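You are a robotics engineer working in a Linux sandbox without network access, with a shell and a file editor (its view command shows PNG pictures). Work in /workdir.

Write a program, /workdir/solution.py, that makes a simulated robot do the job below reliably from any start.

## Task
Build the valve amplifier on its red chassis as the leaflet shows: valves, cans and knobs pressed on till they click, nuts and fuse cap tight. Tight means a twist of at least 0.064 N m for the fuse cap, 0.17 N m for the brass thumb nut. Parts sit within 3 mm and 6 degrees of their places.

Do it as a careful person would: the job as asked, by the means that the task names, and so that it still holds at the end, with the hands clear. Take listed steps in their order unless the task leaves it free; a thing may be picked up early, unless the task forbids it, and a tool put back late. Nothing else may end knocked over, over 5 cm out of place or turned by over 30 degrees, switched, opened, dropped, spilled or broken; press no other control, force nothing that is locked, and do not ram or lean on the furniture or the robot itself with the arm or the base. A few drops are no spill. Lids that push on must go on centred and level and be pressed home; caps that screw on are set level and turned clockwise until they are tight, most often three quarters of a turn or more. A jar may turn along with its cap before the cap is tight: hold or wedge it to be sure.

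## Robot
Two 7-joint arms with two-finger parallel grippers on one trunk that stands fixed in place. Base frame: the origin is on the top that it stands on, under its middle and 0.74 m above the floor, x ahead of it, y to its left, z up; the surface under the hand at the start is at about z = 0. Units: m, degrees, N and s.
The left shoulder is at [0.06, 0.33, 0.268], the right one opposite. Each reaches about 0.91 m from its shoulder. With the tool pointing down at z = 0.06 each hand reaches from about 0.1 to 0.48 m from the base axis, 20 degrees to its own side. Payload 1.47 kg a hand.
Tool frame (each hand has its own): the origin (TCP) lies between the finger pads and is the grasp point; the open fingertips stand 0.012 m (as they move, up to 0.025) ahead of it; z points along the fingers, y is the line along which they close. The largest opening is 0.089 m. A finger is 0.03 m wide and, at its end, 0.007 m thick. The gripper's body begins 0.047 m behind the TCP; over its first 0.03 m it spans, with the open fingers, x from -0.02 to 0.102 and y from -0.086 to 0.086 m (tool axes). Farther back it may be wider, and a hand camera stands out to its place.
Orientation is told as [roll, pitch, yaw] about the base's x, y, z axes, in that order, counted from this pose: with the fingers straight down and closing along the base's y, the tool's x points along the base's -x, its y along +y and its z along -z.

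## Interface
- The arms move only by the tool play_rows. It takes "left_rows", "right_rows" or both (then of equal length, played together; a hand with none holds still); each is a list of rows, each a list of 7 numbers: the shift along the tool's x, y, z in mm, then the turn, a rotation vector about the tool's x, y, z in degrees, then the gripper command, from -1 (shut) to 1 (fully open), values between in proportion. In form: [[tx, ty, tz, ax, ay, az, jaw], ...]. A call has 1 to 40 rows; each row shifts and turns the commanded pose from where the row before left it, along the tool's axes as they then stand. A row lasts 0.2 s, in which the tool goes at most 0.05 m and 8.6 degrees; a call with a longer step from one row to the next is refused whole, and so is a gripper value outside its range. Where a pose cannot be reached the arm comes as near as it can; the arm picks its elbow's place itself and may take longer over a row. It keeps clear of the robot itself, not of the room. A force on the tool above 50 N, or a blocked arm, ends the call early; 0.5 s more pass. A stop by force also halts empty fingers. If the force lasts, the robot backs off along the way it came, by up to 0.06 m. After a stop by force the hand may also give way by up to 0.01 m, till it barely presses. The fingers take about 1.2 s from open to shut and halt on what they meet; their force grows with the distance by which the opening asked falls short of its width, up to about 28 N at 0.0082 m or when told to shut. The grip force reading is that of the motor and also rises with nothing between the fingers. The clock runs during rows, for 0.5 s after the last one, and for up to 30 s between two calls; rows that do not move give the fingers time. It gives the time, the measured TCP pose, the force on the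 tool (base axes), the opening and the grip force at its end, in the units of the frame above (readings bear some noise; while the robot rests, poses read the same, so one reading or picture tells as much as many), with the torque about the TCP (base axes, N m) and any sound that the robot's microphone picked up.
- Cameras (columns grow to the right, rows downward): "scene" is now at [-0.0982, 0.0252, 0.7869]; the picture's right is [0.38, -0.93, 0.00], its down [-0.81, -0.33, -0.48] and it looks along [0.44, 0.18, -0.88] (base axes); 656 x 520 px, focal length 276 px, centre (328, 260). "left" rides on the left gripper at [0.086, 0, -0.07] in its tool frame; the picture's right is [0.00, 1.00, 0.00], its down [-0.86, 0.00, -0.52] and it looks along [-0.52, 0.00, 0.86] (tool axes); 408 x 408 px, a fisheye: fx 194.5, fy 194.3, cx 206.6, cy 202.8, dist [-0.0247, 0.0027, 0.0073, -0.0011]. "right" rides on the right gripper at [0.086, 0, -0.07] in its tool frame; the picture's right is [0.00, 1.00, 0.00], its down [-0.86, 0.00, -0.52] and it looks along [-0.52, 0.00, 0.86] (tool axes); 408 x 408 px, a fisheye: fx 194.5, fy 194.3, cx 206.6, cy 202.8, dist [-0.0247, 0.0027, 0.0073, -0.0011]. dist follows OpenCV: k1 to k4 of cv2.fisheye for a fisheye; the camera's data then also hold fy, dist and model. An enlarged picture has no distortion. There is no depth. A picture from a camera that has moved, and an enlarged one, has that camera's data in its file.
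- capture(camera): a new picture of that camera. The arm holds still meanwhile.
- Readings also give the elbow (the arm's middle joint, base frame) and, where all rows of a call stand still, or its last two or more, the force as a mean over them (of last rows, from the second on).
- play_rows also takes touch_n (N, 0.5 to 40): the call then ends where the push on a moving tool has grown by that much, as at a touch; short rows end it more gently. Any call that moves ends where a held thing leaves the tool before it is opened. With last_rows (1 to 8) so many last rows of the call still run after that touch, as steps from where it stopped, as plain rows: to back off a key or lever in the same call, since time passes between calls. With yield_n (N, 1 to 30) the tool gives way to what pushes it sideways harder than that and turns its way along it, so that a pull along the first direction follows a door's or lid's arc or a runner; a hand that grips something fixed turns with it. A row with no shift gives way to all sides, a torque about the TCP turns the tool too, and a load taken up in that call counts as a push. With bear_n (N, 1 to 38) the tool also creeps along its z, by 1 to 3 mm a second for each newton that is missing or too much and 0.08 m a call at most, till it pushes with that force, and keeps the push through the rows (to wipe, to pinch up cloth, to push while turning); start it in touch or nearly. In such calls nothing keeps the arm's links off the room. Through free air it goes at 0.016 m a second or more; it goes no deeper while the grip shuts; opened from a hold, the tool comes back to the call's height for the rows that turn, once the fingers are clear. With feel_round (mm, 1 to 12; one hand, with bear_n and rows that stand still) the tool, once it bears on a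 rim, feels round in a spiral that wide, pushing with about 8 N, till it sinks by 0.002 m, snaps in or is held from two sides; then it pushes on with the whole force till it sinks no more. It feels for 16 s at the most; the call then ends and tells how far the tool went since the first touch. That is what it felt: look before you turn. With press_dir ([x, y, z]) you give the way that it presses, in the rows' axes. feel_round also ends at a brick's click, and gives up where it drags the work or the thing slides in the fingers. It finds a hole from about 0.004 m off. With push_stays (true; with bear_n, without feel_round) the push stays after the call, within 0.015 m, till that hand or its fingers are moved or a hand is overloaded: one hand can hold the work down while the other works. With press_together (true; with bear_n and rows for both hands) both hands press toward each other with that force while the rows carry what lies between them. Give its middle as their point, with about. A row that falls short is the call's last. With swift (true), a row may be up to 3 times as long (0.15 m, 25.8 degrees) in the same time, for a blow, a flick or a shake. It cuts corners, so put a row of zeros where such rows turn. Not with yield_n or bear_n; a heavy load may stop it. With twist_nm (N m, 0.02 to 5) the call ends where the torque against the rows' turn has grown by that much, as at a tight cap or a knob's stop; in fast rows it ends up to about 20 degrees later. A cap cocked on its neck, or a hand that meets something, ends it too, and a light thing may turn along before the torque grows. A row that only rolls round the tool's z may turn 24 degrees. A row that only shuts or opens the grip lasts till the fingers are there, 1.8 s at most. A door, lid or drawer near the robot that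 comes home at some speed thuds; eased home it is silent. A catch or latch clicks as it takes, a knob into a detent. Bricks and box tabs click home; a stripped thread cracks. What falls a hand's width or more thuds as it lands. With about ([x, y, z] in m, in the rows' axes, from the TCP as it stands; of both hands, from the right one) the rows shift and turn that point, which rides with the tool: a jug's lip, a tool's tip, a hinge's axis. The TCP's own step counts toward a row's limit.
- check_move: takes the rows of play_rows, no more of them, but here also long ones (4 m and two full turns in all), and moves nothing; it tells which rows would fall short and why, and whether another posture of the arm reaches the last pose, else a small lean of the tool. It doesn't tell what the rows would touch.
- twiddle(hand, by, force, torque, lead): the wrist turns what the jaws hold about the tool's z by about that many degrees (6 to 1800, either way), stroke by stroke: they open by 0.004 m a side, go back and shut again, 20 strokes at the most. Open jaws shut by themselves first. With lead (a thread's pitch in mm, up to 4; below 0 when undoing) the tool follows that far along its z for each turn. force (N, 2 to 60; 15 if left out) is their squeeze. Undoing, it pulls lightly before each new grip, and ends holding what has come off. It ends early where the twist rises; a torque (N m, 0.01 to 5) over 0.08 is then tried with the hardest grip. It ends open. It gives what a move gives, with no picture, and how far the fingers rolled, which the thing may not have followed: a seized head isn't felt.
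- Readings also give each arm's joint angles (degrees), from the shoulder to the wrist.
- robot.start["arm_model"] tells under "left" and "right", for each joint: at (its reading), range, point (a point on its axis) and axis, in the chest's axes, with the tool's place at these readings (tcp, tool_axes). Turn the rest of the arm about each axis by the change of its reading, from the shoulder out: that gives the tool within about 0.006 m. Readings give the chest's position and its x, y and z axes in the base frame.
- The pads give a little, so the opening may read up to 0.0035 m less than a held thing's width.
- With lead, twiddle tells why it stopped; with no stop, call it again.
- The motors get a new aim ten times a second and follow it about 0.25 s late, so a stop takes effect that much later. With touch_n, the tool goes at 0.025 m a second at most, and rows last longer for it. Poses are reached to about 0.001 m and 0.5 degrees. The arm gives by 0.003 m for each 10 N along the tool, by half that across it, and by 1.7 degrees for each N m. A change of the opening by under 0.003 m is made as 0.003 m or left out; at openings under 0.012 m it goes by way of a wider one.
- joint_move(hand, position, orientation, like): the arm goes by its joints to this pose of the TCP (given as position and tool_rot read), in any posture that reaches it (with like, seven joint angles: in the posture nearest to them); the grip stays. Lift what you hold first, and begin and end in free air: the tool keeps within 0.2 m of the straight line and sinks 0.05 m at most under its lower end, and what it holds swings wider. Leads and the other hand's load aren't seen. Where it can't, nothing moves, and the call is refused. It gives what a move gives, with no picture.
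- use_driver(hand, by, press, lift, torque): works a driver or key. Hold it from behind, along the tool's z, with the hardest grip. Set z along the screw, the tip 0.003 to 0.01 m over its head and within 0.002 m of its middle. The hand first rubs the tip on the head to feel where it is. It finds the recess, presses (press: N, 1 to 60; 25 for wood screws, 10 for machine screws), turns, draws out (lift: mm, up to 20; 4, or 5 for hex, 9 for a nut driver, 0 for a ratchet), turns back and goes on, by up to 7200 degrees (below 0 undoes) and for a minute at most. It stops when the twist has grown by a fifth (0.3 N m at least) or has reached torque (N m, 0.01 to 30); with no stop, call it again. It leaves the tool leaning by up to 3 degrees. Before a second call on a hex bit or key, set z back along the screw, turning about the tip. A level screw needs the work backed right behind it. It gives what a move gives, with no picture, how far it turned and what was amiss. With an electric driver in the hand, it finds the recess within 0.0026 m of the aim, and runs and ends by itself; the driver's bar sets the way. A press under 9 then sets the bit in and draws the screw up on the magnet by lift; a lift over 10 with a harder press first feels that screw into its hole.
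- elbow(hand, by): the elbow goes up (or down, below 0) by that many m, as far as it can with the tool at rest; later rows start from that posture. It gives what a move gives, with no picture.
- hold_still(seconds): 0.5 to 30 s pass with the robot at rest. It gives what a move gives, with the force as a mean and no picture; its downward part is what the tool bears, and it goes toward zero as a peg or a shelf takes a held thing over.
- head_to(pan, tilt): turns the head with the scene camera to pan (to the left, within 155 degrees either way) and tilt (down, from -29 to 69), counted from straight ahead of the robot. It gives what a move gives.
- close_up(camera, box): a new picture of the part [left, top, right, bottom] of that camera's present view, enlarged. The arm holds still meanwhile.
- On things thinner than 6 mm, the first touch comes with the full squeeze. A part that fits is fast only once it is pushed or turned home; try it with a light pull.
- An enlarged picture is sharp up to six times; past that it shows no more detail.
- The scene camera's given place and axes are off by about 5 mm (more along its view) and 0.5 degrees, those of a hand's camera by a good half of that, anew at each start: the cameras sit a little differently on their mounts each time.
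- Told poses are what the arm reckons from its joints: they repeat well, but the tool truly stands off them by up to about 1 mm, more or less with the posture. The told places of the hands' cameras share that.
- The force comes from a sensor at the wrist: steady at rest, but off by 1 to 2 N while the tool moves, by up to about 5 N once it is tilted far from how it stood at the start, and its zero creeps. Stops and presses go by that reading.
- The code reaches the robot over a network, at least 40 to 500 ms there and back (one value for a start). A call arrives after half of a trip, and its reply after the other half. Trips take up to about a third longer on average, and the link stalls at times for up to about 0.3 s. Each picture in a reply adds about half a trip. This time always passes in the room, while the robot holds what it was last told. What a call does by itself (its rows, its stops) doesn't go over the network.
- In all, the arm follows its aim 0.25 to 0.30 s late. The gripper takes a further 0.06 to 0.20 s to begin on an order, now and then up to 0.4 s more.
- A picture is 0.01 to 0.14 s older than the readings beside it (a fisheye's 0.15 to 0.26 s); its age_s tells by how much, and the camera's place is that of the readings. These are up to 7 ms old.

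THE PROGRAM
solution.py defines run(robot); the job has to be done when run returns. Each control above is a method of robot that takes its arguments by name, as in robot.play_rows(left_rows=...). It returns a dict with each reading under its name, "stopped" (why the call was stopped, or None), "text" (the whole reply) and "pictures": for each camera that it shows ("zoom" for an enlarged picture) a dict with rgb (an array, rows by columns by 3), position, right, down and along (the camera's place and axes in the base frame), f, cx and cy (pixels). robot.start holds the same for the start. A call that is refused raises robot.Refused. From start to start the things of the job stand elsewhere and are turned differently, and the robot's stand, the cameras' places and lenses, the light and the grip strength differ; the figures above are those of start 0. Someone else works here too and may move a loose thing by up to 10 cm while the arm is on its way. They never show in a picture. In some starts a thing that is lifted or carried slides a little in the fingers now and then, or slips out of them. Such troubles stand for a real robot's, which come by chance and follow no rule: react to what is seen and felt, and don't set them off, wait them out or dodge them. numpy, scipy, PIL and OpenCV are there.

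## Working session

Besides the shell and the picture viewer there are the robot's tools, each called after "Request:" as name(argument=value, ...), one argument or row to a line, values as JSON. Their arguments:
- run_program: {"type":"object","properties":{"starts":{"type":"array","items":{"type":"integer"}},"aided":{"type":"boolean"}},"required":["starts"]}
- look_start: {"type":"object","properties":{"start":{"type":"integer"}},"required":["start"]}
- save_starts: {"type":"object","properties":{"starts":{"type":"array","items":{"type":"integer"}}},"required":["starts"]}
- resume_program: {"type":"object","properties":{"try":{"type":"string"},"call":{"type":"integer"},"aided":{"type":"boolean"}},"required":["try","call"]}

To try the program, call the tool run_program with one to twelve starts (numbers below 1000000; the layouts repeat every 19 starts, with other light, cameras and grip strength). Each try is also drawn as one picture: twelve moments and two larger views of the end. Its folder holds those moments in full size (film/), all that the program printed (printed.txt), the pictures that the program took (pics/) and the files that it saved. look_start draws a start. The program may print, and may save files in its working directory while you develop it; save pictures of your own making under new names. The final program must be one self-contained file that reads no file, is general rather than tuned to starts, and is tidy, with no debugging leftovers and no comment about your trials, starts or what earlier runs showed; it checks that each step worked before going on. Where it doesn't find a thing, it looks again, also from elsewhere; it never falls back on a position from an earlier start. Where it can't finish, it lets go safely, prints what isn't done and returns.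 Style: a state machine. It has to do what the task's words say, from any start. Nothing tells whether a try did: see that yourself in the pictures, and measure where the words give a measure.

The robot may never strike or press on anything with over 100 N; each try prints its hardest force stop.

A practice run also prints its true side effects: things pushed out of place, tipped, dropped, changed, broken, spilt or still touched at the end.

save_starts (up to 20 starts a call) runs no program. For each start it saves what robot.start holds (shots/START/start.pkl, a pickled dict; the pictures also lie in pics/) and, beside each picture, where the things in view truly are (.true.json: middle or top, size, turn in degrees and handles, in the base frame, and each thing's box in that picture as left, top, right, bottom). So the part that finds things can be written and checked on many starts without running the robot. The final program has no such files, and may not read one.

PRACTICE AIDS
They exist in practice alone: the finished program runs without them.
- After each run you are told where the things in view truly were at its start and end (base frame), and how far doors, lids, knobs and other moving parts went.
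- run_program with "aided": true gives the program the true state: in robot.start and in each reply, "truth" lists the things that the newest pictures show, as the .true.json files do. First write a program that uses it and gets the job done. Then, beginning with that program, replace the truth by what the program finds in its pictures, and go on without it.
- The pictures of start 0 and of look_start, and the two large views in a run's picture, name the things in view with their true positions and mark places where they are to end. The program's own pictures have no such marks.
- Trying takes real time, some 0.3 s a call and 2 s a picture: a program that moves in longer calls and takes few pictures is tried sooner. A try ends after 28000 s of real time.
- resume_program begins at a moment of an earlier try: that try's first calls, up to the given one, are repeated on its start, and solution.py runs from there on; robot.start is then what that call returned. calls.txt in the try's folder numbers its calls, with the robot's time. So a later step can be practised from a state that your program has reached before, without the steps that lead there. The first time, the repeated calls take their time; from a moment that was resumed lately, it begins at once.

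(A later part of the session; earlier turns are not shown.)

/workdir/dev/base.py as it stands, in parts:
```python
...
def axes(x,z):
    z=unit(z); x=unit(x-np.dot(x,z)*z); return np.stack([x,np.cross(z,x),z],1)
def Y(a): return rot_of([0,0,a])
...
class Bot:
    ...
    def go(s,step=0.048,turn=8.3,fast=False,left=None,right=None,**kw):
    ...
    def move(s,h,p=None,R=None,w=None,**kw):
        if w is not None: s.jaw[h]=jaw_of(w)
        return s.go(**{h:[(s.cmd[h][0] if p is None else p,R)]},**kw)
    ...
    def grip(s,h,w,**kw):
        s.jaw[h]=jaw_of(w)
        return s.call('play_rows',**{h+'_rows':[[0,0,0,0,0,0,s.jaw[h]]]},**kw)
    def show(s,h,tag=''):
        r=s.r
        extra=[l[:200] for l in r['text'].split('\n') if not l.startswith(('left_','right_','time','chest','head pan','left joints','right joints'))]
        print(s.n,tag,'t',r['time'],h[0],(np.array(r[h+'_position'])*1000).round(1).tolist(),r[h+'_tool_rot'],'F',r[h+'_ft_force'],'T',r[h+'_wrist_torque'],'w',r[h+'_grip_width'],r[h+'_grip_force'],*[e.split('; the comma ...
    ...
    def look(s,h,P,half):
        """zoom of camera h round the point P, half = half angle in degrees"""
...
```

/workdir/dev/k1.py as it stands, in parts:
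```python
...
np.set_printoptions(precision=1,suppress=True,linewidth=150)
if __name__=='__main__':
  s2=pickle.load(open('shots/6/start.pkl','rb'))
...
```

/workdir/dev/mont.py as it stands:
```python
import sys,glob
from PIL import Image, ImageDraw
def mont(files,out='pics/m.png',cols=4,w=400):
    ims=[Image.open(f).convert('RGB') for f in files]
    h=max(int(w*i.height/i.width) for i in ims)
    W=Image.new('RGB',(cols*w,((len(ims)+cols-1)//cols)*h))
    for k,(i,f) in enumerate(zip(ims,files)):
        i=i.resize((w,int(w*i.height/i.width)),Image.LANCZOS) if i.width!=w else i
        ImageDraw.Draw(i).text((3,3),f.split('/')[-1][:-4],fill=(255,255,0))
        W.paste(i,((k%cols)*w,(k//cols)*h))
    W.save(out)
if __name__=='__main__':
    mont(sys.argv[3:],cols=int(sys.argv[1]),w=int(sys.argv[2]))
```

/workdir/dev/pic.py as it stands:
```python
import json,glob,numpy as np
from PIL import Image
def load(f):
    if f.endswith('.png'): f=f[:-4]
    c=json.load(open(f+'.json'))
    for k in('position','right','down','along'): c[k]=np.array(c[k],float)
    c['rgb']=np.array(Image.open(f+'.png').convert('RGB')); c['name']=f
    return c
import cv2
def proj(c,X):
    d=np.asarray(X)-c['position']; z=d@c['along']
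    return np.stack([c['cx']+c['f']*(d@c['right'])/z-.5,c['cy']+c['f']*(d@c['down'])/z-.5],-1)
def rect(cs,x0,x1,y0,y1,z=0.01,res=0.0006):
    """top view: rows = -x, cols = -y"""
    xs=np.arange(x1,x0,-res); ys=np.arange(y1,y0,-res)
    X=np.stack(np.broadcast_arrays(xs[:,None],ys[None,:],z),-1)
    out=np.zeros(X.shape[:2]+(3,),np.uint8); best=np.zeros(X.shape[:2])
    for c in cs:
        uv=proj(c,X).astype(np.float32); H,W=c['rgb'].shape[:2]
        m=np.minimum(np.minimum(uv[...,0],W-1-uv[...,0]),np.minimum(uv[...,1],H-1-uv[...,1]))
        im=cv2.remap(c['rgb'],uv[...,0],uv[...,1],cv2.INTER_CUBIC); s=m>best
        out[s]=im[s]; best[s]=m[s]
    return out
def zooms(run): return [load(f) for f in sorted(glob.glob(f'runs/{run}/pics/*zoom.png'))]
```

Request:
run_program(
  starts=[5,24,43,62],
)

```text
start 5: the program ran to its end; ended at 13 s after 107 calls; force stops 0; side effects: none; picture: runs/012_start5/film.png
truly, at the start (base frame, m): amplifier chassis middle [0.275, 0.225, 0.077], turned -90.0 degrees; fuse middle [0.23, 0.01, 0.025], turned -90.0 degrees; valve guard middle [0.375, -0.07, 0.02], turned -90.0 degrees; small valve middle [0.318, 0.461, 0.019], turned -171.0 degrees; screening can middle [0.284, 0.377, 0.014], turned -90.0 degrees; power valve middle [0.305, 0.01, 0.053], turned -90.0 degrees; small valve middle [0.399, 0.409, 0.02], turned -167.0 degrees; screening can middle [0.323, 0.581, 0.023], turned 68.0 degrees; power valve middle [0.305, -0.07, 0.053], turned -90.0 degrees; rectifier valve middle [0.293, -0.122, 0.024], turned 21.0 degrees; cream knob middle [0.221, 0.503, 0.019], turned -80.0 degrees; cream knob middle [0.179, 0.6, 0.014], turned -36.0 degrees; cream knob middle [0.234, 0.396, 0.019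], turned 85.0 degrees; fuse cap middle [0.253, -0.073, 0.021], turned -85.0 degrees; brass thumb nut middle [0.255, -0.199, 0.016], turned -16.0 degrees; brass thumb nut middle [0.079, -0.127, 0.007], turned 168.0 degrees
truly, at the end (base frame, m): amplifier chassis middle [0.275, 0.225, 0.077], turned -90.0 degrees; fuse middle [0.23, 0.01, 0.025], turned -90.0 degrees; valve guard middle [0.375, -0.07, 0.02], turned -90.0 degrees; small valve middle [0.318, 0.461, 0.019], turned -171.0 degrees; screening can middle [0.284, 0.377, 0.014], turned -90.0 degrees; power valve middle [0.305, 0.01, 0.053], turned -90.0 degrees; small valve middle [0.399, 0.409, 0.02], turned -167.0 degrees; screening can middle [0.323, 0.581, 0.023], turned 68.0 degrees; power valve middle [0.305, -0.07, 0.053], turned -90.0 degrees; rectifier valve middle [0.293, -0.122, 0.024], turned 21.0 degrees; cream knob middle [0.221, 0.503, 0.019], turned -80.0 degrees; cream knob middle [0.179, 0.6, 0.014], turned -36.0 degrees; cream knob middle [0.234, 0.396, 0.019], turned 85.0 degrees; fuse cap middle [0.253, -0.073, 0.021], turned -85.0 degrees; brass thumb nut middle [0.255, -0.199, 0.016], turned -16.0 degrees; brass thumb nut middle [0.079, -0.127, 0.007], turned 168.0 degrees
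339
1  t 2.5 l [60.2, 660.3, 300.8] [-0.1, 0.0, -50.0] F [-0.1, 0.2, 0.1] T [-0.03, -0.01, 0.0] w 0.0888 0.1
[-41.6, -38.1, -36.0, 131.2, -21.6, 82.0, 61.8]
90 0.033 -180 ['he other arm:4/0.019', 'he other arm:3/0.038', 'ok', 'ok', 'ok']
90 0.033 -135 ['he other arm:4/0.013', 'he other arm:3/0.039', 'ok', 'ok', 'ok']
90 0.033 -90 ['he other arm:5/0.029', 'he other arm:5/0.008', 'ok', 'ok', 'ok']
90 0.033 -45 ['he other arm:5/0.04', 'he other arm:5/0.01', 'he other arm:4/0.021', 'ok', 'ok']
90 0.033 -30 ['he other arm:5/0.022', 'he other arm:4/0.031', "robot's body:1/0.012", 'ok', 'ok']
90 0.033 -15 ['he other arm:4/0.039', 'he other arm:4/0.036', 'he other arm:4/0.03', 'he other arm:4/0.007', 'ok']
90 0.033 0 ['he other arm:5/0.033', 'he other arm:5/0.018', 'he other arm:4/0.043', 'he other arm:4/0.03', 'he other arm:4/0.007']
90 0.033 15 ['he other arm:5/0.039', 'he other arm:5/0.021', 'he other arm:5/0.007', 'he other arm:4/0.032', 'he other arm:4/0.013']
90 0.033 30 ['he other arm:6/0.02', 'he other arm:6/0.01', 'he other arm:5/0.029', 'he other arm:4/0.033', 'he other arm:4/0.013']
90 0.033 45 ['he other arm:7/0.007', 'he other arm:6/0.025', 'he other arm:5/0.029', 'he other arm:4/0.027', 'he other arm:3/0.036']
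54  t 9.1 l [314.0, 541.7, 301.0] [0.1, -0.1, -100.0] F [0.2, 0.2, 0.0] T [-0.02, 0.03, 0.01] w 0.0888 0.0
[-16.4, -31.0, -18.5, 131.9, -9.5, 77.9, 49.7]
40 0.033 -180 ['ok', 'ok', 'ok', 'ok', 'ok']
40 0.033 -135 ['ok', 'ok', 'ok', 'ok', 'ok']
40 0.033 -90 ['he other arm:4/0.038', 'ok', 'ok', 'ok', 'ok']
40 0.033 -45 ['he other arm:4/0.008', 'ok', 'ok', 'ok', 'ok']
40 0.033 -30 ['he other arm:4/0.042', 'he other arm:4/0.027', 'he other arm:3/0.04', 'ok', 'ok']
40 0.033 -15 ['he other arm:5/0.005', 'he other arm:4/0.035', 'he other arm:4/0.016', 'he other arm:1/0.042', 'ok']
40 0.033 0 ['he other arm:5/0.004', 'he other arm:4/0.038', 'he other arm:4/0.026', 'he other arm:3/0.04', 'ok']
40 0.033 15 ['he other arm:5/0.016', 'he other arm:4/0.04', 'he other arm:4/0.027', 'he other arm:3/0.044', 'ok']
40 0.033 30 ['he other arm:5/0.016', 'he other arm:4/0.039', 'he other arm:4/0.023', 'he other arm:3/0.03', 'ok']
40 0.033 45 ['he other arm:4/0.039', 'he other arm:4/0.012', 'he other arm:3/0.028', 'ok', 'ok']
every row is in reach

start 24: the program ran to its end; ended at 12 s after 107 calls; force stops 0; side effects: none; picture: runs/012_start24/film.png
truly, at the start (base frame, m): amplifier chassis middle [0.275, 0.225, 0.077], turned -90.0 degrees; fuse middle [0.23, 0.01, 0.025], turned -90.0 degrees; valve guard middle [0.375, -0.07, 0.02], turned -90.0 degrees; small valve middle [0.318, 0.461, 0.019], turned -171.0 degrees; screening can middle [0.284, 0.377, 0.014], turned -90.0 degrees; power valve middle [0.305, 0.01, 0.053], turned -90.0 degrees; small valve middle [0.399, 0.409, 0.02], turned -167.0 degrees; screening can middle [0.323, 0.581, 0.023], turned 68.0 degrees; power valve middle [0.305, -0.07, 0.053], turned -90.0 degrees; rectifier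 valve middle [0.293, -0.122, 0.024], turned 21.0 degrees; cream knob middle [0.221, 0.503, 0.019], turned -80.0 degrees; cream knob middle [0.179, 0.6, 0.014], turned -36.0 degrees; cream knob middle [0.234, 0.396, 0.019], turned 85.0 degrees; fuse cap middle [0.253, -0.073, 0.021], turned -85.0 degrees; brass thumb nut middle [0.255, -0.199, 0.016], turned -16.0 degrees; brass thumb nut middle [0.079, -0.127, 0.007], turned 168.0 degrees
truly, at the end (base frame, m): amplifier chassis middle [0.275, 0.225, 0.077], turned -90.0 degrees; fuse middle [0.23, 0.01, 0.025], turned -90.0 degrees; valve guard middle [0.375, -0.07, 0.02], turned -90.0 degrees; small valve middle [0.318, 0.461, 0.019], turned -171.0 degrees; screening can middle [0.284, 0.377, 0.014], turned -90.0 degrees; power valve middle [0.305, 0.01, 0.053], turned -90.0 degrees; small valve middle [0.399, 0.409, 0.02], turned -167.0 degrees; screening can middle [0.323, 0.581, 0.023], turned 68.0 degrees; power valve middle [0.305, -0.07, 0.053], turned -90.0 degrees; rectifier valve middle [0.293, -0.122, 0.024], turned 21.0 degrees; cream knob middle [0.221, 0.503, 0.019], turned -80.0 degrees; cream knob middle [0.179, 0.6, 0.014], turned -36.0 degrees; cream knob middle [0.234, 0.396, 0.019], turned 85.0 degrees; fuse cap middle [0.253, -0.073, 0.021], turned -85.0 degrees; brass thumb nut middle [0.255, -0.199, 0.016], turned -16.0 degrees; brass thumb nut middle [0.079, -0.127, 0.007], turned 168.0 degrees
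262
1  t 2.1 l [-152.7, 582.6, 299.2] [0.1, -0.6, -9.9] F [0.0, -0.1, -0.3] T [0.03, 0.0, 0.0] w 0.0887 0.2
[-47.1, -63.3, -49.8, 127.9, -43.3, 100.3, 85.3]
130 0.033 -180 ['he other arm:4/0.032', 'he other arm:4/0.005', 'he other arm:3/0.027', 'ok', 'ok']
130 0.033 -135 ['he other arm:4/0.02', 'he other arm:4/0.012', 'he other arm:3/0.038', 'ok', 'ok']
130 0.033 -90 ['he other arm:6/0.013', 'he other arm:5/0.034', 'he other arm:4/0.03', 'ok', 'ok']
130 0.033 -45 ['he other arm:5/0.048', 'he other arm:5/0.028', 'he other arm:4/0.043', 'ok', 'ok']
130 0.033 -30 ['he other arm:5/0.032', 'he other arm:5/0.006', "robot's body:1/0.027", 'ok', 'ok']
130 0.033 -15 ['he other arm:5/0.022', 'he other arm:4/0.039', 'he other arm:4/0.035', 'he other arm:4/0.017', 'he other arm:3/0.028']
130 0.033 0 ['he other arm:5/0.037', 'he other arm:5/0.021', 'he other arm:5/0.004', 'he other arm:4/0.032', 'he other arm:4/0.012']
130 0.033 15 ['he other arm:6/0.004', 'he other arm:5/0.023', 'he other arm:5/0.004', 'he other arm:4/0.038', 'he other arm:4/0.028']
130 0.033 30 ['he other arm:6/0.018', 'he other arm:6/0.007', 'he other arm:5/0.023', 'he other arm:4/0.038', 'he other arm:4/0.028']
130 0.033 45 ['he other arm:7/0.005', 'he other arm:6/0.019', 'he other arm:5/0.023', 'he other arm:4/0.032', 'he other arm:4/0.012']
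54  t 8.8 l [197.5, 629.5, 300.7] [0.1, -0.1, -75.0] F [0.3, -0.4, -0.2] T [0.06, 0.04, 0.0] w 0.0887 0.0
[-5.5, -44.5, -42.6, 130.5, -28.3, 85.8, 68.4]
65 0.033 -180 ['ok', 'ok', 'ok', 'ok', 'ok']
65 0.033 -135 ['ok', 'ok', 'ok', 'ok', 'ok']
65 0.033 -90 ['he other arm:4/0.036', 'ok', 'ok', 'ok', 'ok']
65 0.033 -45 ['he other arm:4/0.013', 'ok', 'ok', 'ok', 'ok']
65 0.033 -30 ['he other arm:4/0.043', 'he other arm:4/0.031', 'he other arm:4/0.004', 'ok', 'ok']
65 0.033 -15 ['he other arm:5/0.009', 'he other arm:4/0.039', 'he other arm:4/0.023', 'he other arm:3/0.035', 'ok']
65 0.033 0 ['he other arm:5/0.009', 'he other arm:4/0.038', 'he other arm:4/0.021', 'he other arm:3/0.034', 'ok']
65 0.033 15 ['he other arm:4/0.043', 'he other arm:4/0.032', 'he other arm:4/0.013', 'ok', 'ok']
65 0.033 30 ['he other arm:4/0.043', 'he other arm:4/0.031', 'he other arm:4/0.008', 'ok', 'ok']
65 0.033 45 ['he other arm:4/0.027', 'he other arm:3/0.028', 'ok', 'ok', 'ok']
every row is in reach

start 43: the program ran to its end; ended at 24 s after 25 calls; force stops 0; side effects: none; picture: runs/012_start43/film.png
truly, at the start (base frame, m): amplifier chassis middle [0.275, 0.225, 0.077], turned -90.0 degrees; fuse middle [0.23, 0.01, 0.025], turned -90.0 degrees; valve guard middle [0.375, -0.07, 0.02], turned -90.0 degrees; small valve middle [0.318, 0.461, 0.019], turned -171.0 degrees; screening can middle [0.284, 0.377, 0.014], turned -90.0 degrees; power valve middle [0.305, 0.01, 0.053], turned -90.0 degrees; small valve middle [0.399, 0.409, 0.02], turned -167.0 degrees; screening can middle [0.323, 0.581, 0.023], turned 68.0 degrees; power valve middle [0.305, -0.07, 0.053], turned -90.0 degrees; rectifier valve middle [0.293, -0.122, 0.024], turned 21.0 degrees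; cream knob middle [0.221, 0.503, 0.019], turned -80.0 degrees; cream knob middle [0.179, 0.6, 0.014], turned -36.0 degrees; cream knob middle [0.234, 0.396, 0.019], turned 85.0 degrees; fuse cap middle [0.253, -0.073, 0.021], turned -85.0 degrees; brass thumb nut middle [0.255, -0.199, 0.016], turned -16.0 degrees; brass thumb nut middle [0.079, -0.127, 0.007], turned 168.0 degrees
truly, at the end (base frame, m): amplifier chassis middle [0.275, 0.225, 0.077], turned -90.0 degrees; fuse middle [0.23, 0.01, 0.025], turned -90.0 degrees; valve guard middle [0.375, -0.07, 0.02], turned -90.0 degrees; small valve middle [0.318, 0.461, 0.019], turned -171.0 degrees; screening can middle [0.284, 0.377, 0.014], turned -90.0 degrees; power valve middle [0.305, 0.01, 0.053], turned -90.0 degrees; small valve middle [0.399, 0.409, 0.02], turned -167.0 degrees; screening can middle [0.323, 0.581, 0.023], turned 68.0 degrees; power valve middle [0.305, -0.07, 0.053], turned -90.0 degrees; rectifier valve middle [0.293, -0.122, 0.024], turned 21.0 degrees; cream knob middle [0.221, 0.503, 0.019], turned -80.0 degrees; cream knob middle [0.179, 0.6, 0.014], turned -36.0 degrees; cream knob middle [0.234, 0.396, 0.019], turned 85.0 degrees; fuse cap middle [0.253, -0.073, 0.021], turned -85.0 degrees; brass thumb nut middle [0.255, -0.199, 0.016], turned -16.0 degrees; brass thumb nut middle [0.079, -0.127, 0.007], turned 168.0 degrees
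325
-150 ok
-90 ok
-45 he shoulder):1/0.017
-20 robot's body:4/0.007
0 robot's body:4/0.035
-150 ok
-90 ok
-45 he shoulder):1/0.021
-20 robot's body:4/0.016
0 robot's body:4/0.043

start 62: the program crashed; ended at 4 s after 4 calls; force stops 0; side effects: none; picture: runs/012_start62/film.png
truly, at the start (base frame, m): amplifier chassis middle [0.275, 0.225, 0.077], turned -90.0 degrees; fuse middle [0.23, 0.01, 0.025], turned -90.0 degrees; valve guard middle [0.375, -0.07, 0.02], turned -90.0 degrees; small valve middle [0.318, 0.461, 0.019], turned -171.0 degrees; screening can middle [0.284, 0.377, 0.014], turned -90.0 degrees; power valve middle [0.305, 0.01, 0.053], turned -90.0 degrees; small valve middle [0.399, 0.409, 0.02], turned -167.0 degrees; screening can middle [0.323, 0.581, 0.023], turned 68.0 degrees; power valve middle [0.305, -0.07, 0.053], turned -90.0 degrees; rectifier valve middle [0.293, -0.122, 0.024], turned 21.0 degrees; cream knob middle [0.221, 0.503, 0.019], turned -80.0 degrees; cream knob middle [0.179, 0.6, 0.014], turned -36.0 degrees; cream knob middle [0.234, 0.396, 0.019], turned 85.0 degrees; fuse cap middle [0.253, -0.073, 0.021], turned -85.0 degrees; brass thumb nut middle [0.255, -0.199, 0.016], turned -16.0 degrees; brass thumb nut middle [0.079, -0.127, 0.007], turned 168.0 degrees
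truly, at the end (base frame, m): amplifier chassis middle [0.275, 0.225, 0.077], turned -90.0 degrees; fuse middle [0.23, 0.01, 0.025], turned -90.0 degrees; valve guard middle [0.375, -0.07, 0.02], turned -90.0 degrees; small valve middle [0.318, 0.461, 0.019], turned -171.0 degrees; screening can middle [0.284, 0.377, 0.014], turned -90.0 degrees; power valve middle [0.305, 0.01, 0.053], turned -90.0 degrees; small valve middle [0.399, 0.409, 0.02], turned -167.0 degrees; screening can middle [0.323, 0.581, 0.023], turned 68.0 degrees; power valve middle [0.305, -0.07, 0.053], turned -90.0 degrees; rectifier valve middle [0.293, -0.122, 0.024], turned 21.0 degrees; cream knob middle [0.221, 0.503, 0.019], turned -80.0 degrees; cream knob middle [0.179, 0.6, 0.014], turned -36.0 degrees; cream knob middle [0.234, 0.396, 0.019], turned 85.0 degrees; fuse cap middle [0.253, -0.073, 0.021], turned -85.0 degrees; brass thumb nut middle [0.255, -0.199, 0.016], turned -16.0 degrees; brass thumb nut middle [0.079, -0.127, 0.007], turned 168.0 degrees
287
1  t 2.6 r [300.1, -84.3, 220.5] [0.1, 58.7, -90.0] F [-0.1, 0.7, -0.5] T [0.04, 0.01, -0.04] w 0.0888 0.0
1  t 2.6 l [299.6, 199.9, 259.8] [-0.2, 0.2, 179.7] F [-0.3, -0.5, 0.2] T [0.05, -0.04, 0.0] w 0.0888 0.2
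3  t 4.2 l [299.8, 200.4, 259.8] [0.0, 0.2, -179.9] F [-0.5, -0.4, -0.2] T [0.07, -0.07, 0.0] w 0.0888 0.1
Traceback (most recent call last):
  File "solution.py", line 196, in run
    b.look('right',C+[0,0.04,0.06],24)
    ~~~~~~^^^^^^^^^^^^^^^^^^^^^^^^^^^^
  File "solution.py", line 88, in look
    return s.call('close_up',camera=h,box=[float(u-a),float(v-a),float(u+a),float(v+a)])['pictures']['zoom']
           ~~~~~~^^^^^^^^^^^^^^^^^^^^^^^^^^^^^^^^^^^^^^^^^^^^^^^^^^^^^^^^^^^^^^^^^^^^^^^
  File "solution.py", line 27, in call
    r=getattr(s.robot,name)(**kw); s.n+=1
Refused: -81.6984534241594 is not a number from 0 to 408
```

```bash
cd /workdir
cat > dev/e7.py <<'EOF'
def run(robot):
    b=Bot(robot)
    RA=axes(np.array([1.,0,0]),np.array([0,1.,0]))
    C=np.array([0.339,0.16,0.23])
    b.go(fast=True,right=[([0.33,-0.15,0.3],Y(-150))],left=[([0.33,0.4,0.3],Y(-150))])
    b.go(fast=True,right=[([0.36,-0.05,0.30],RA)],left=[(C,Y(-159))]); b.show('right'); b.show('left')
    for yaw in(-159,-69,-249):
        b.move('left',C,Y(yaw),fast=True)
        for w in(0.0887,0.033,0.023,0.006):
            if yaw==-159 and w<0.03: continue
            b.grip('left',w); b.show('left')
            b.look('right',C+[0,0,0.03],15)
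        b.look('right',C+[0,0,0.12],30)
EOF
cat dev/base.py dev/x.py dev/e7.py > solution.py; python3 dev/mont.py 3 540 $(ls runs/012_start43/pics/*scene.png)
```

```text
(no output)
```

View /workdir/pics/m.png

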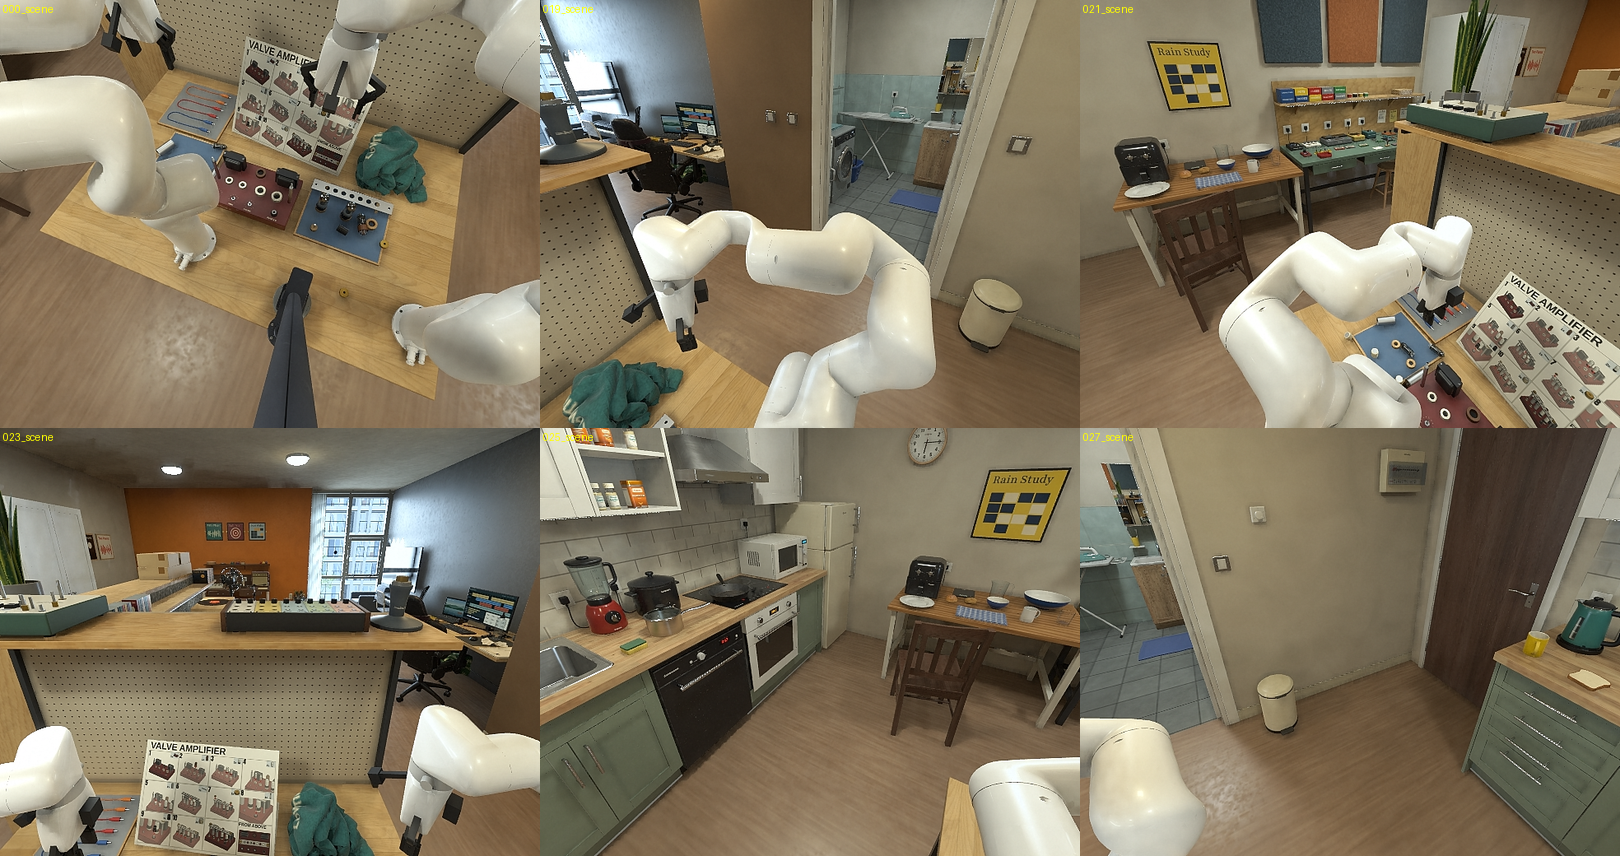

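Request:
run_program(
  starts=[5],
)

```text
start 5: the program ran to its end; ended at 25 s after 28 calls; force stops 0; side effects: none; picture: runs/013_start5/film.png
truly, at the start (base frame, m): amplifier chassis middle [0.275, 0.225, 0.077], turned -90.0 degrees; fuse middle [0.23, 0.01, 0.025], turned -90.0 degrees; valve guard middle [0.375, -0.07, 0.02], turned -90.0 degrees; small valve middle [0.318, 0.461, 0.019], turned -171.0 degrees; screening can middle [0.284, 0.377, 0.014], turned -90.0 degrees; power valve middle [0.305, 0.01, 0.053], turned -90.0 degrees; small valve middle [0.399, 0.409, 0.02], turned -167.0 degrees; screening can middle [0.323, 0.581, 0.023], turned 68.0 degrees; power valve middle [0.305, -0.07, 0.053], turned -90.0 degrees; rectifier valve middle [0.293, -0.122, 0.024], turned 21.0 degrees; cream knob middle [0.221, 0.503, 0.019], turned -80.0 degrees; cream knob middle [0.179, 0.6, 0.014], turned -36.0 degrees; cream knob middle [0.234, 0.396, 0.019], turned 85.0 degrees; fuse cap middle [0.253, -0.073, 0.021], turned -85.0 degrees; brass thumb nut middle [0.255, -0.199, 0.016], turned -16.0 degrees; brass thumb nut middle [0.079, -0.127, 0.007], turned 168.0 degrees
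truly, at the end (base frame, m): amplifier chassis middle [0.275, 0.225, 0.077], turned -90.0 degrees; fuse middle [0.23, 0.01, 0.025], turned -90.0 degrees; valve guard middle [0.375, -0.07, 0.02], turned -90.0 degrees; small valve middle [0.318, 0.461, 0.019], turned -171.0 degrees; screening can middle [0.284, 0.377, 0.014], turned -90.0 degrees; power valve middle [0.305, 0.01, 0.053], turned -90.0 degrees; small valve middle [0.399, 0.409, 0.02], turned -167.0 degrees; screening can middle [0.323, 0.581, 0.023], turned 68.0 degrees; power valve middle [0.305, -0.07, 0.053], turned -90.0 degrees; rectifier valve middle [0.293, -0.122, 0.024], turned 21.0 degrees; cream knob middle [0.221, 0.503, 0.019], turned -80.0 degrees; cream knob middle [0.179, 0.6, 0.014], turned -36.0 degrees; cream knob middle [0.234, 0.396, 0.019], turned 85.0 degrees; fuse cap middle [0.253, -0.073, 0.021], turned -85.0 degrees; brass thumb nut middle [0.255, -0.199, 0.016], turned -16.0 degrees; brass thumb nut middle [0.079, -0.127, 0.007], turned 168.0 degrees
2  t 4.9 r [360.7, -49.7, 300.2] [-90.0, 0.1, -180.0] F [0.0, 0.2, 0.6] T [-0.13, -0.02, -0.03] w 0.0888 0.0
2  t 4.9 l [338.3, 160.1, 229.5] [0.0, -0.2, -158.8] F [0.0, 0.0, 0.1] T [0.0, 0.01, 0.0] w 0.0888 0.1
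4  t 6.5 l [338.4, 160.2, 229.6] [0.0, -0.2, -158.8] F [0.1, 0.0, -0.1] T [0.01, 0.02, 0.01] w 0.0888 0.1
6  t 8.1 l [338.4, 160.2, 229.5] [0.0, -0.2, -158.8] F [0.2, 0.1, -0.1] T [-0.01, 0.03, 0.01] w 0.0333 0.2
10  t 11.7 l [338.4, 159.8, 229.5] [0.0, -0.2, -69.0] F [0.3, 0.2, -0.1] T [-0.02, 0.05, 0.0] w 0.0888 0.1
12  t 13.6 l [338.4, 159.8, 229.5] [0.0, -0.2, -69.0] F [0.1, 0.1, -0.2] T [-0.01, 0.03, 0.0] w 0.0329 0.1
14  t 14.6 l [338.4, 159.8, 229.5] [0.0, -0.2, -69.0] F [0.2, 0.1, -0.1] T [-0.01, 0.03, 0.0] w 0.0229 0.1
16  t 15.9 l [338.4, 159.8, 229.5] [0.0, -0.2, -69.0] F [0.2, 0.1, -0.1] T [-0.02, 0.03, 0.0] w 0.0056 0.0
20  t 20.4 l [338.3, 159.9, 230.6] [-0.1, -0.1, 110.9] F [0.0, 0.1, -0.2] T [-0.01, 0.0, 0.02] w 0.0888 0.0
22  t 22.1 l [338.3, 159.9, 230.5] [-0.1, -0.1, 110.9] F [-0.1, 0.0, -0.2] T [0.0, 0.01, 0.01] w 0.0329 0.1
24  t 23.4 l [338.3, 159.9, 230.4] [-0.1, -0.1, 110.9] F [0.0, 0.1, -0.2] T [-0.02, 0.01, 0.01] w 0.0229 0.1
26  t 24.6 l [338.2, 159.8, 230.4] [-0.1, -0.1, 110.9] F [0.0, 0.0, -0.1] T [0.01, 0.02, 0.01] w 0.0059 0.0
```

```bash
cd /workdir; cat > dev/gp.py <<'EOF'
import sys; sys.path.insert(0,'dev')
from pic import *
exec(open('dev/base.py').read())
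Z=zooms('013_start5')
T=[(-158.8,[338.4,160.2,229.5])]*3+[(-69,[338.4,159.8,229.5])]*5+[(110.9,[338.3,159.9,230.5])]*5
def sheet(i,ax,a0,a1,z0,z1,res,off=0):
    yaw,p=T[i]; R=Y(yaw); a=np.arange(a0,a1,res); z=np.arange(z0,z1,res)
    L=np.zeros((len(z),len(a),3)); L[...,ax]=a[None]; L[...,2]=z[:,None]; L[...,1-ax]=off
    uv=proj(Z[i],(L@R.T+p)*1e-3).astype(np.float32)
    im=cv2.remap(Z[i]['rgb'],uv[...,0],uv[...,1],cv2.INTER_CUBIC); im=(255*(im/255.)**0.6).astype(np.uint8)
    st=10 if res<0.4 else 20
    for v in range(-200,200,st):
        for k,(lo,n) in enumerate(((a0,len(a)),(z0,len(z)))):
            c=int(round((v-lo)/res))
            if 0<=c<n:
                if k==0: im[::3,c]=(0,255,0); cv2.putText(im,str(v),(c-10,10),0,.33,(255,255,0))
                else: im[c,::3]=(0,255,0); cv2.putText(im,str(v),(0,c),0,.33,(255,255,0))
    return im
if __name__=='__main__':
    Image.fromarray(np.vstack([np.hstack([sheet(i,1,-95,95,-110,35,0.24) for i in r]) for r in((8,9),(10,11))])).save('pics/m.png')
    Image.fromarray(np.hstack([sheet(2,0,-80,130,-300,35,0.45),sheet(7,1,-120,120,-300,35,0.45),sheet(1,0,-50,110,-110,35,145/745)[:745]])).save('pics/m1.png')
EOF
python3 dev/gp.py
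```

```text
(no output)
```

View /workdir/pics/m.png

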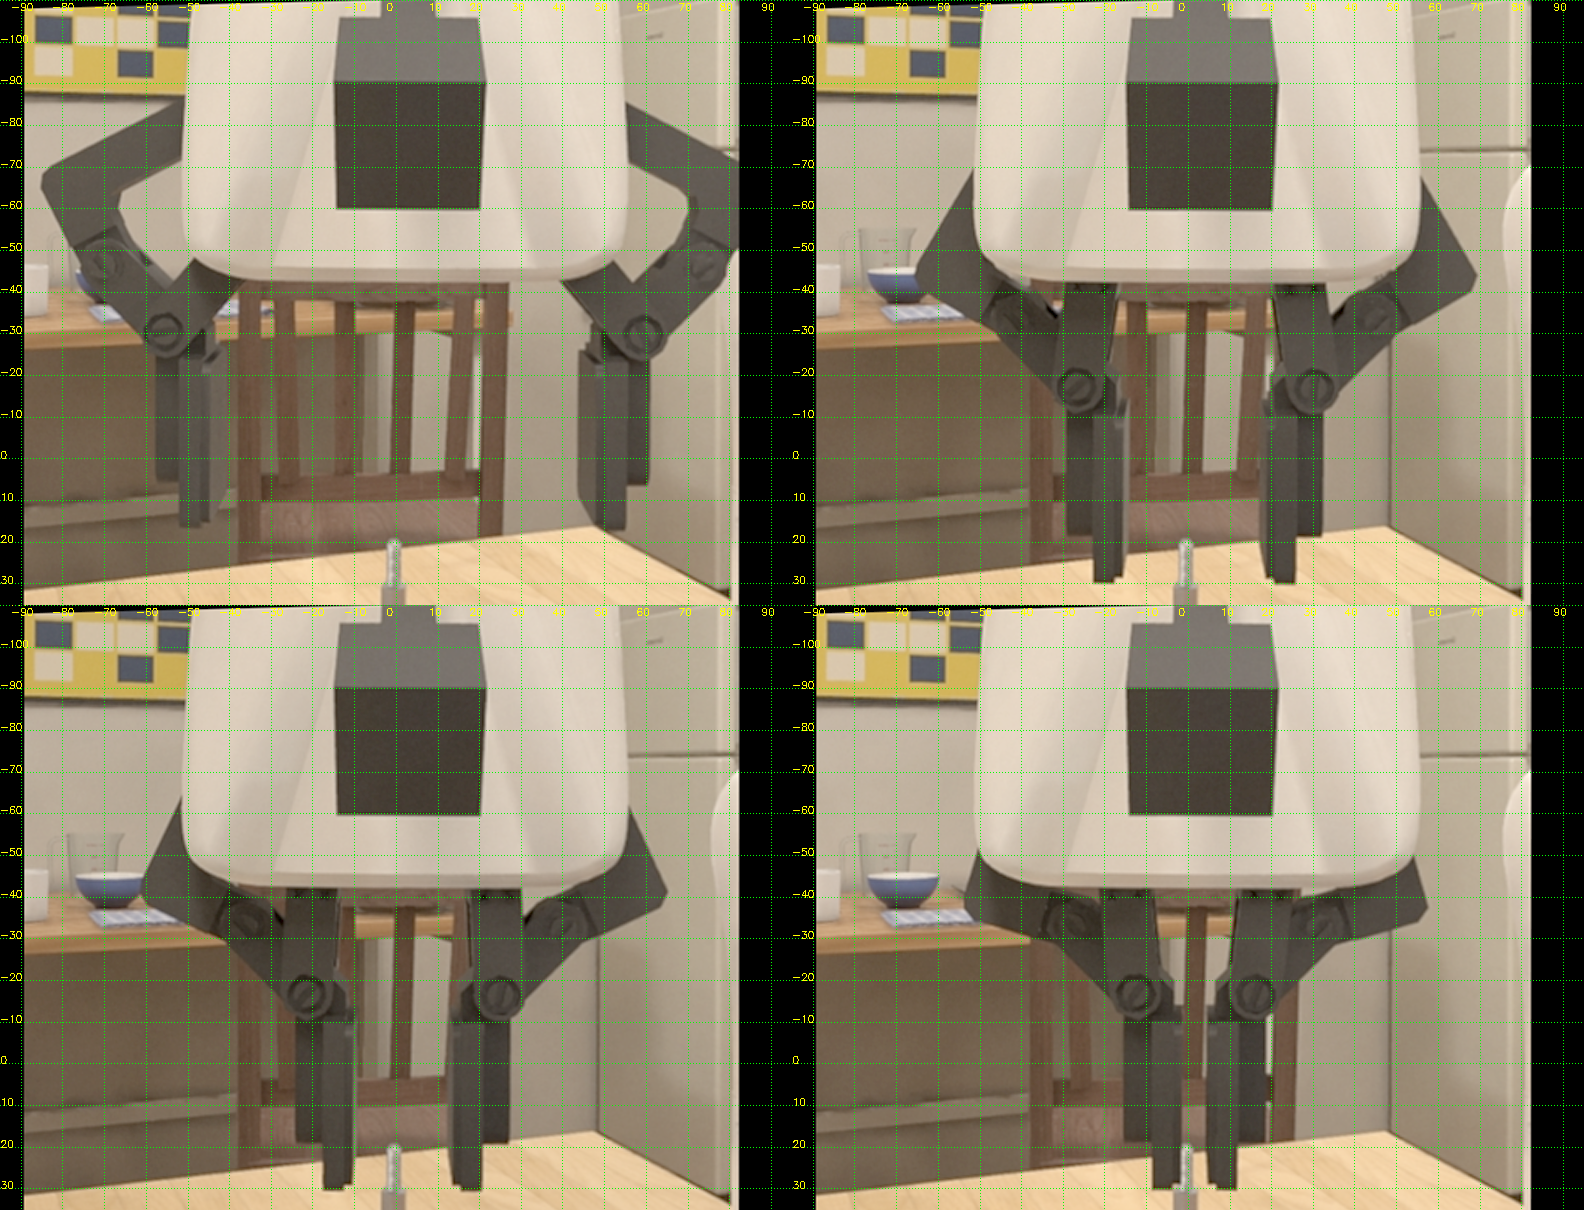

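View /workdir/pics/m1.png

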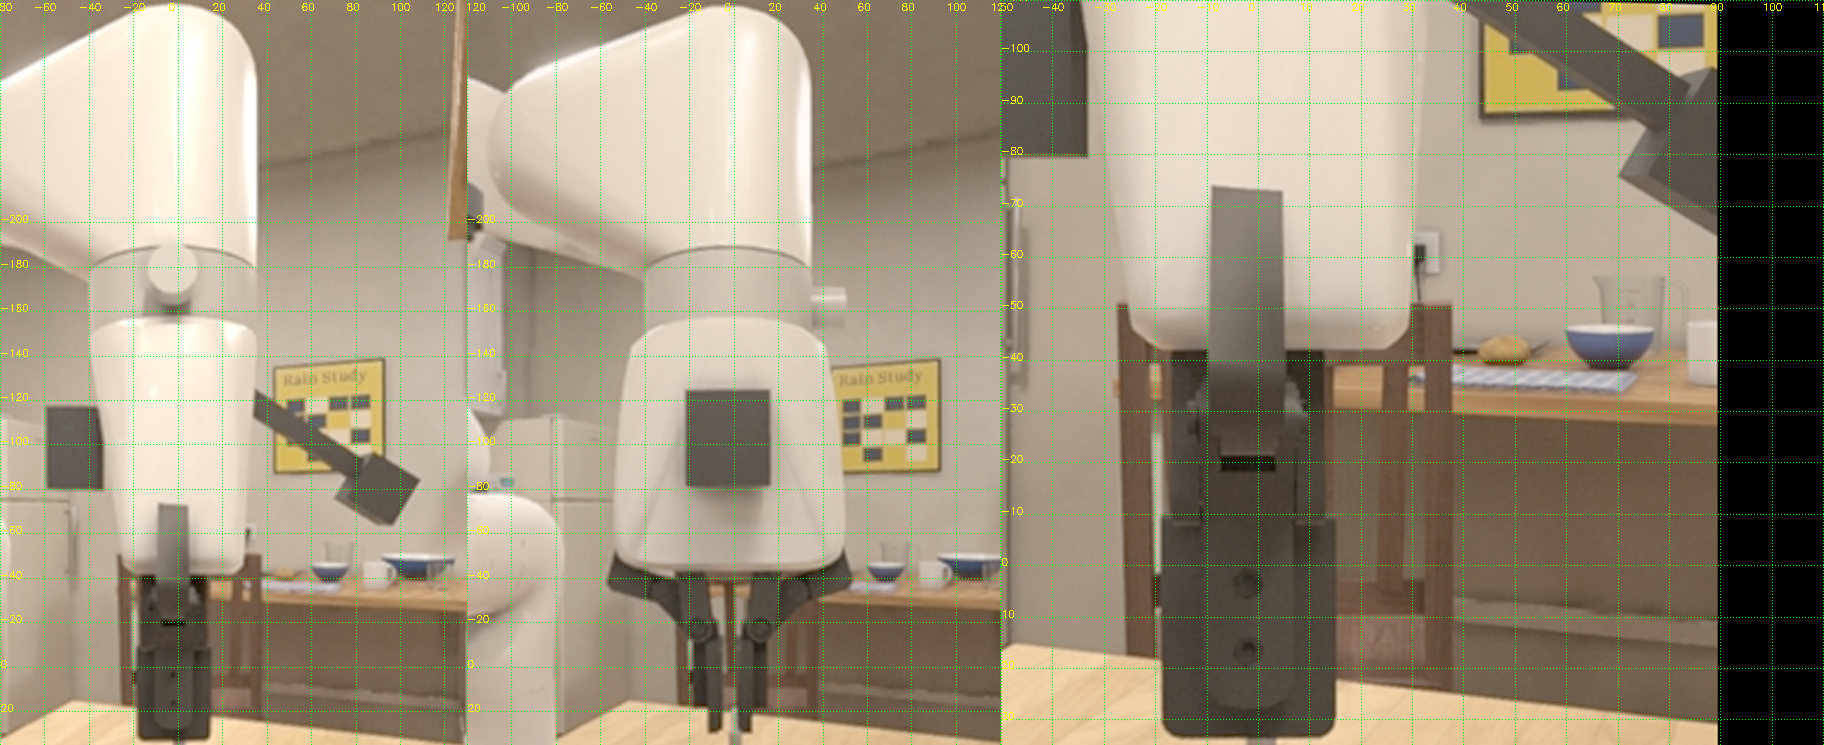

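```bash
cd /workdir
cat > dev/g2.py <<'EOF'
import sys; sys.path.insert(0,'dev')
from pic import *
Z=zooms('004_start5')
for i,c in enumerate(Z): print(i,c['name'][-8:],c['position'].round(3),round(c['f']))
im=rect([Z[i] for i in(0,1,2)],0.185,0.30,0.085,0.365,0.045,0.00018)
Image.fromarray(im).save('pics/m.png')
ims=[]
for S in range(19):
    c=load(f'shots/{S}/pics/000_scene'); im=rect([c],0.40,0.70,-0.45,0.80,0.0,0.0025)
    for x in(0.45,0.5,0.55,0.6): im[int((0.70-x)/0.0025),::3]=(0,255,0)
    for y in(-0.2,0,.2,.4,.6): im[::3,int((0.80-y)/0.0025)]=(0,255,0)
    ims.append(im)
ims+=[ims[0]*0]*2
Image.fromarray(np.vstack([np.hstack(ims[i:i+3]) for i in range(0,21,3)])).save('pics/m1.png')
EOF
python3 dev/g2.py
```

```text
0 003_zoom [0.232 0.224 0.427] 750
1 004_zoom [0.232 0.224 0.427] 798
2 005_zoom [0.232 0.224 0.427] 751
3 009_zoom [0.135 0.085 0.374] 751
4 010_zoom [0.135 0.085 0.374] 795
5 011_zoom [0.135 0.085 0.374] 751
6 014_zoom [0.274 0.027 0.374] 764
7 015_zoom [0.274 0.027 0.374] 793
8 016_zoom [0.274 0.027 0.374] 757
9 019_zoom [0.372 0.128 0.404] 748
10 020_zoom [0.372 0.128 0.404] 796
11 021_zoom [0.372 0.127 0.404] 747
12 023_zoom [0.412 0.224 0.404] 752
13 024_zoom [0.412 0.224 0.404] 796
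14 025_zoom [0.412 0.224 0.404] 750
```

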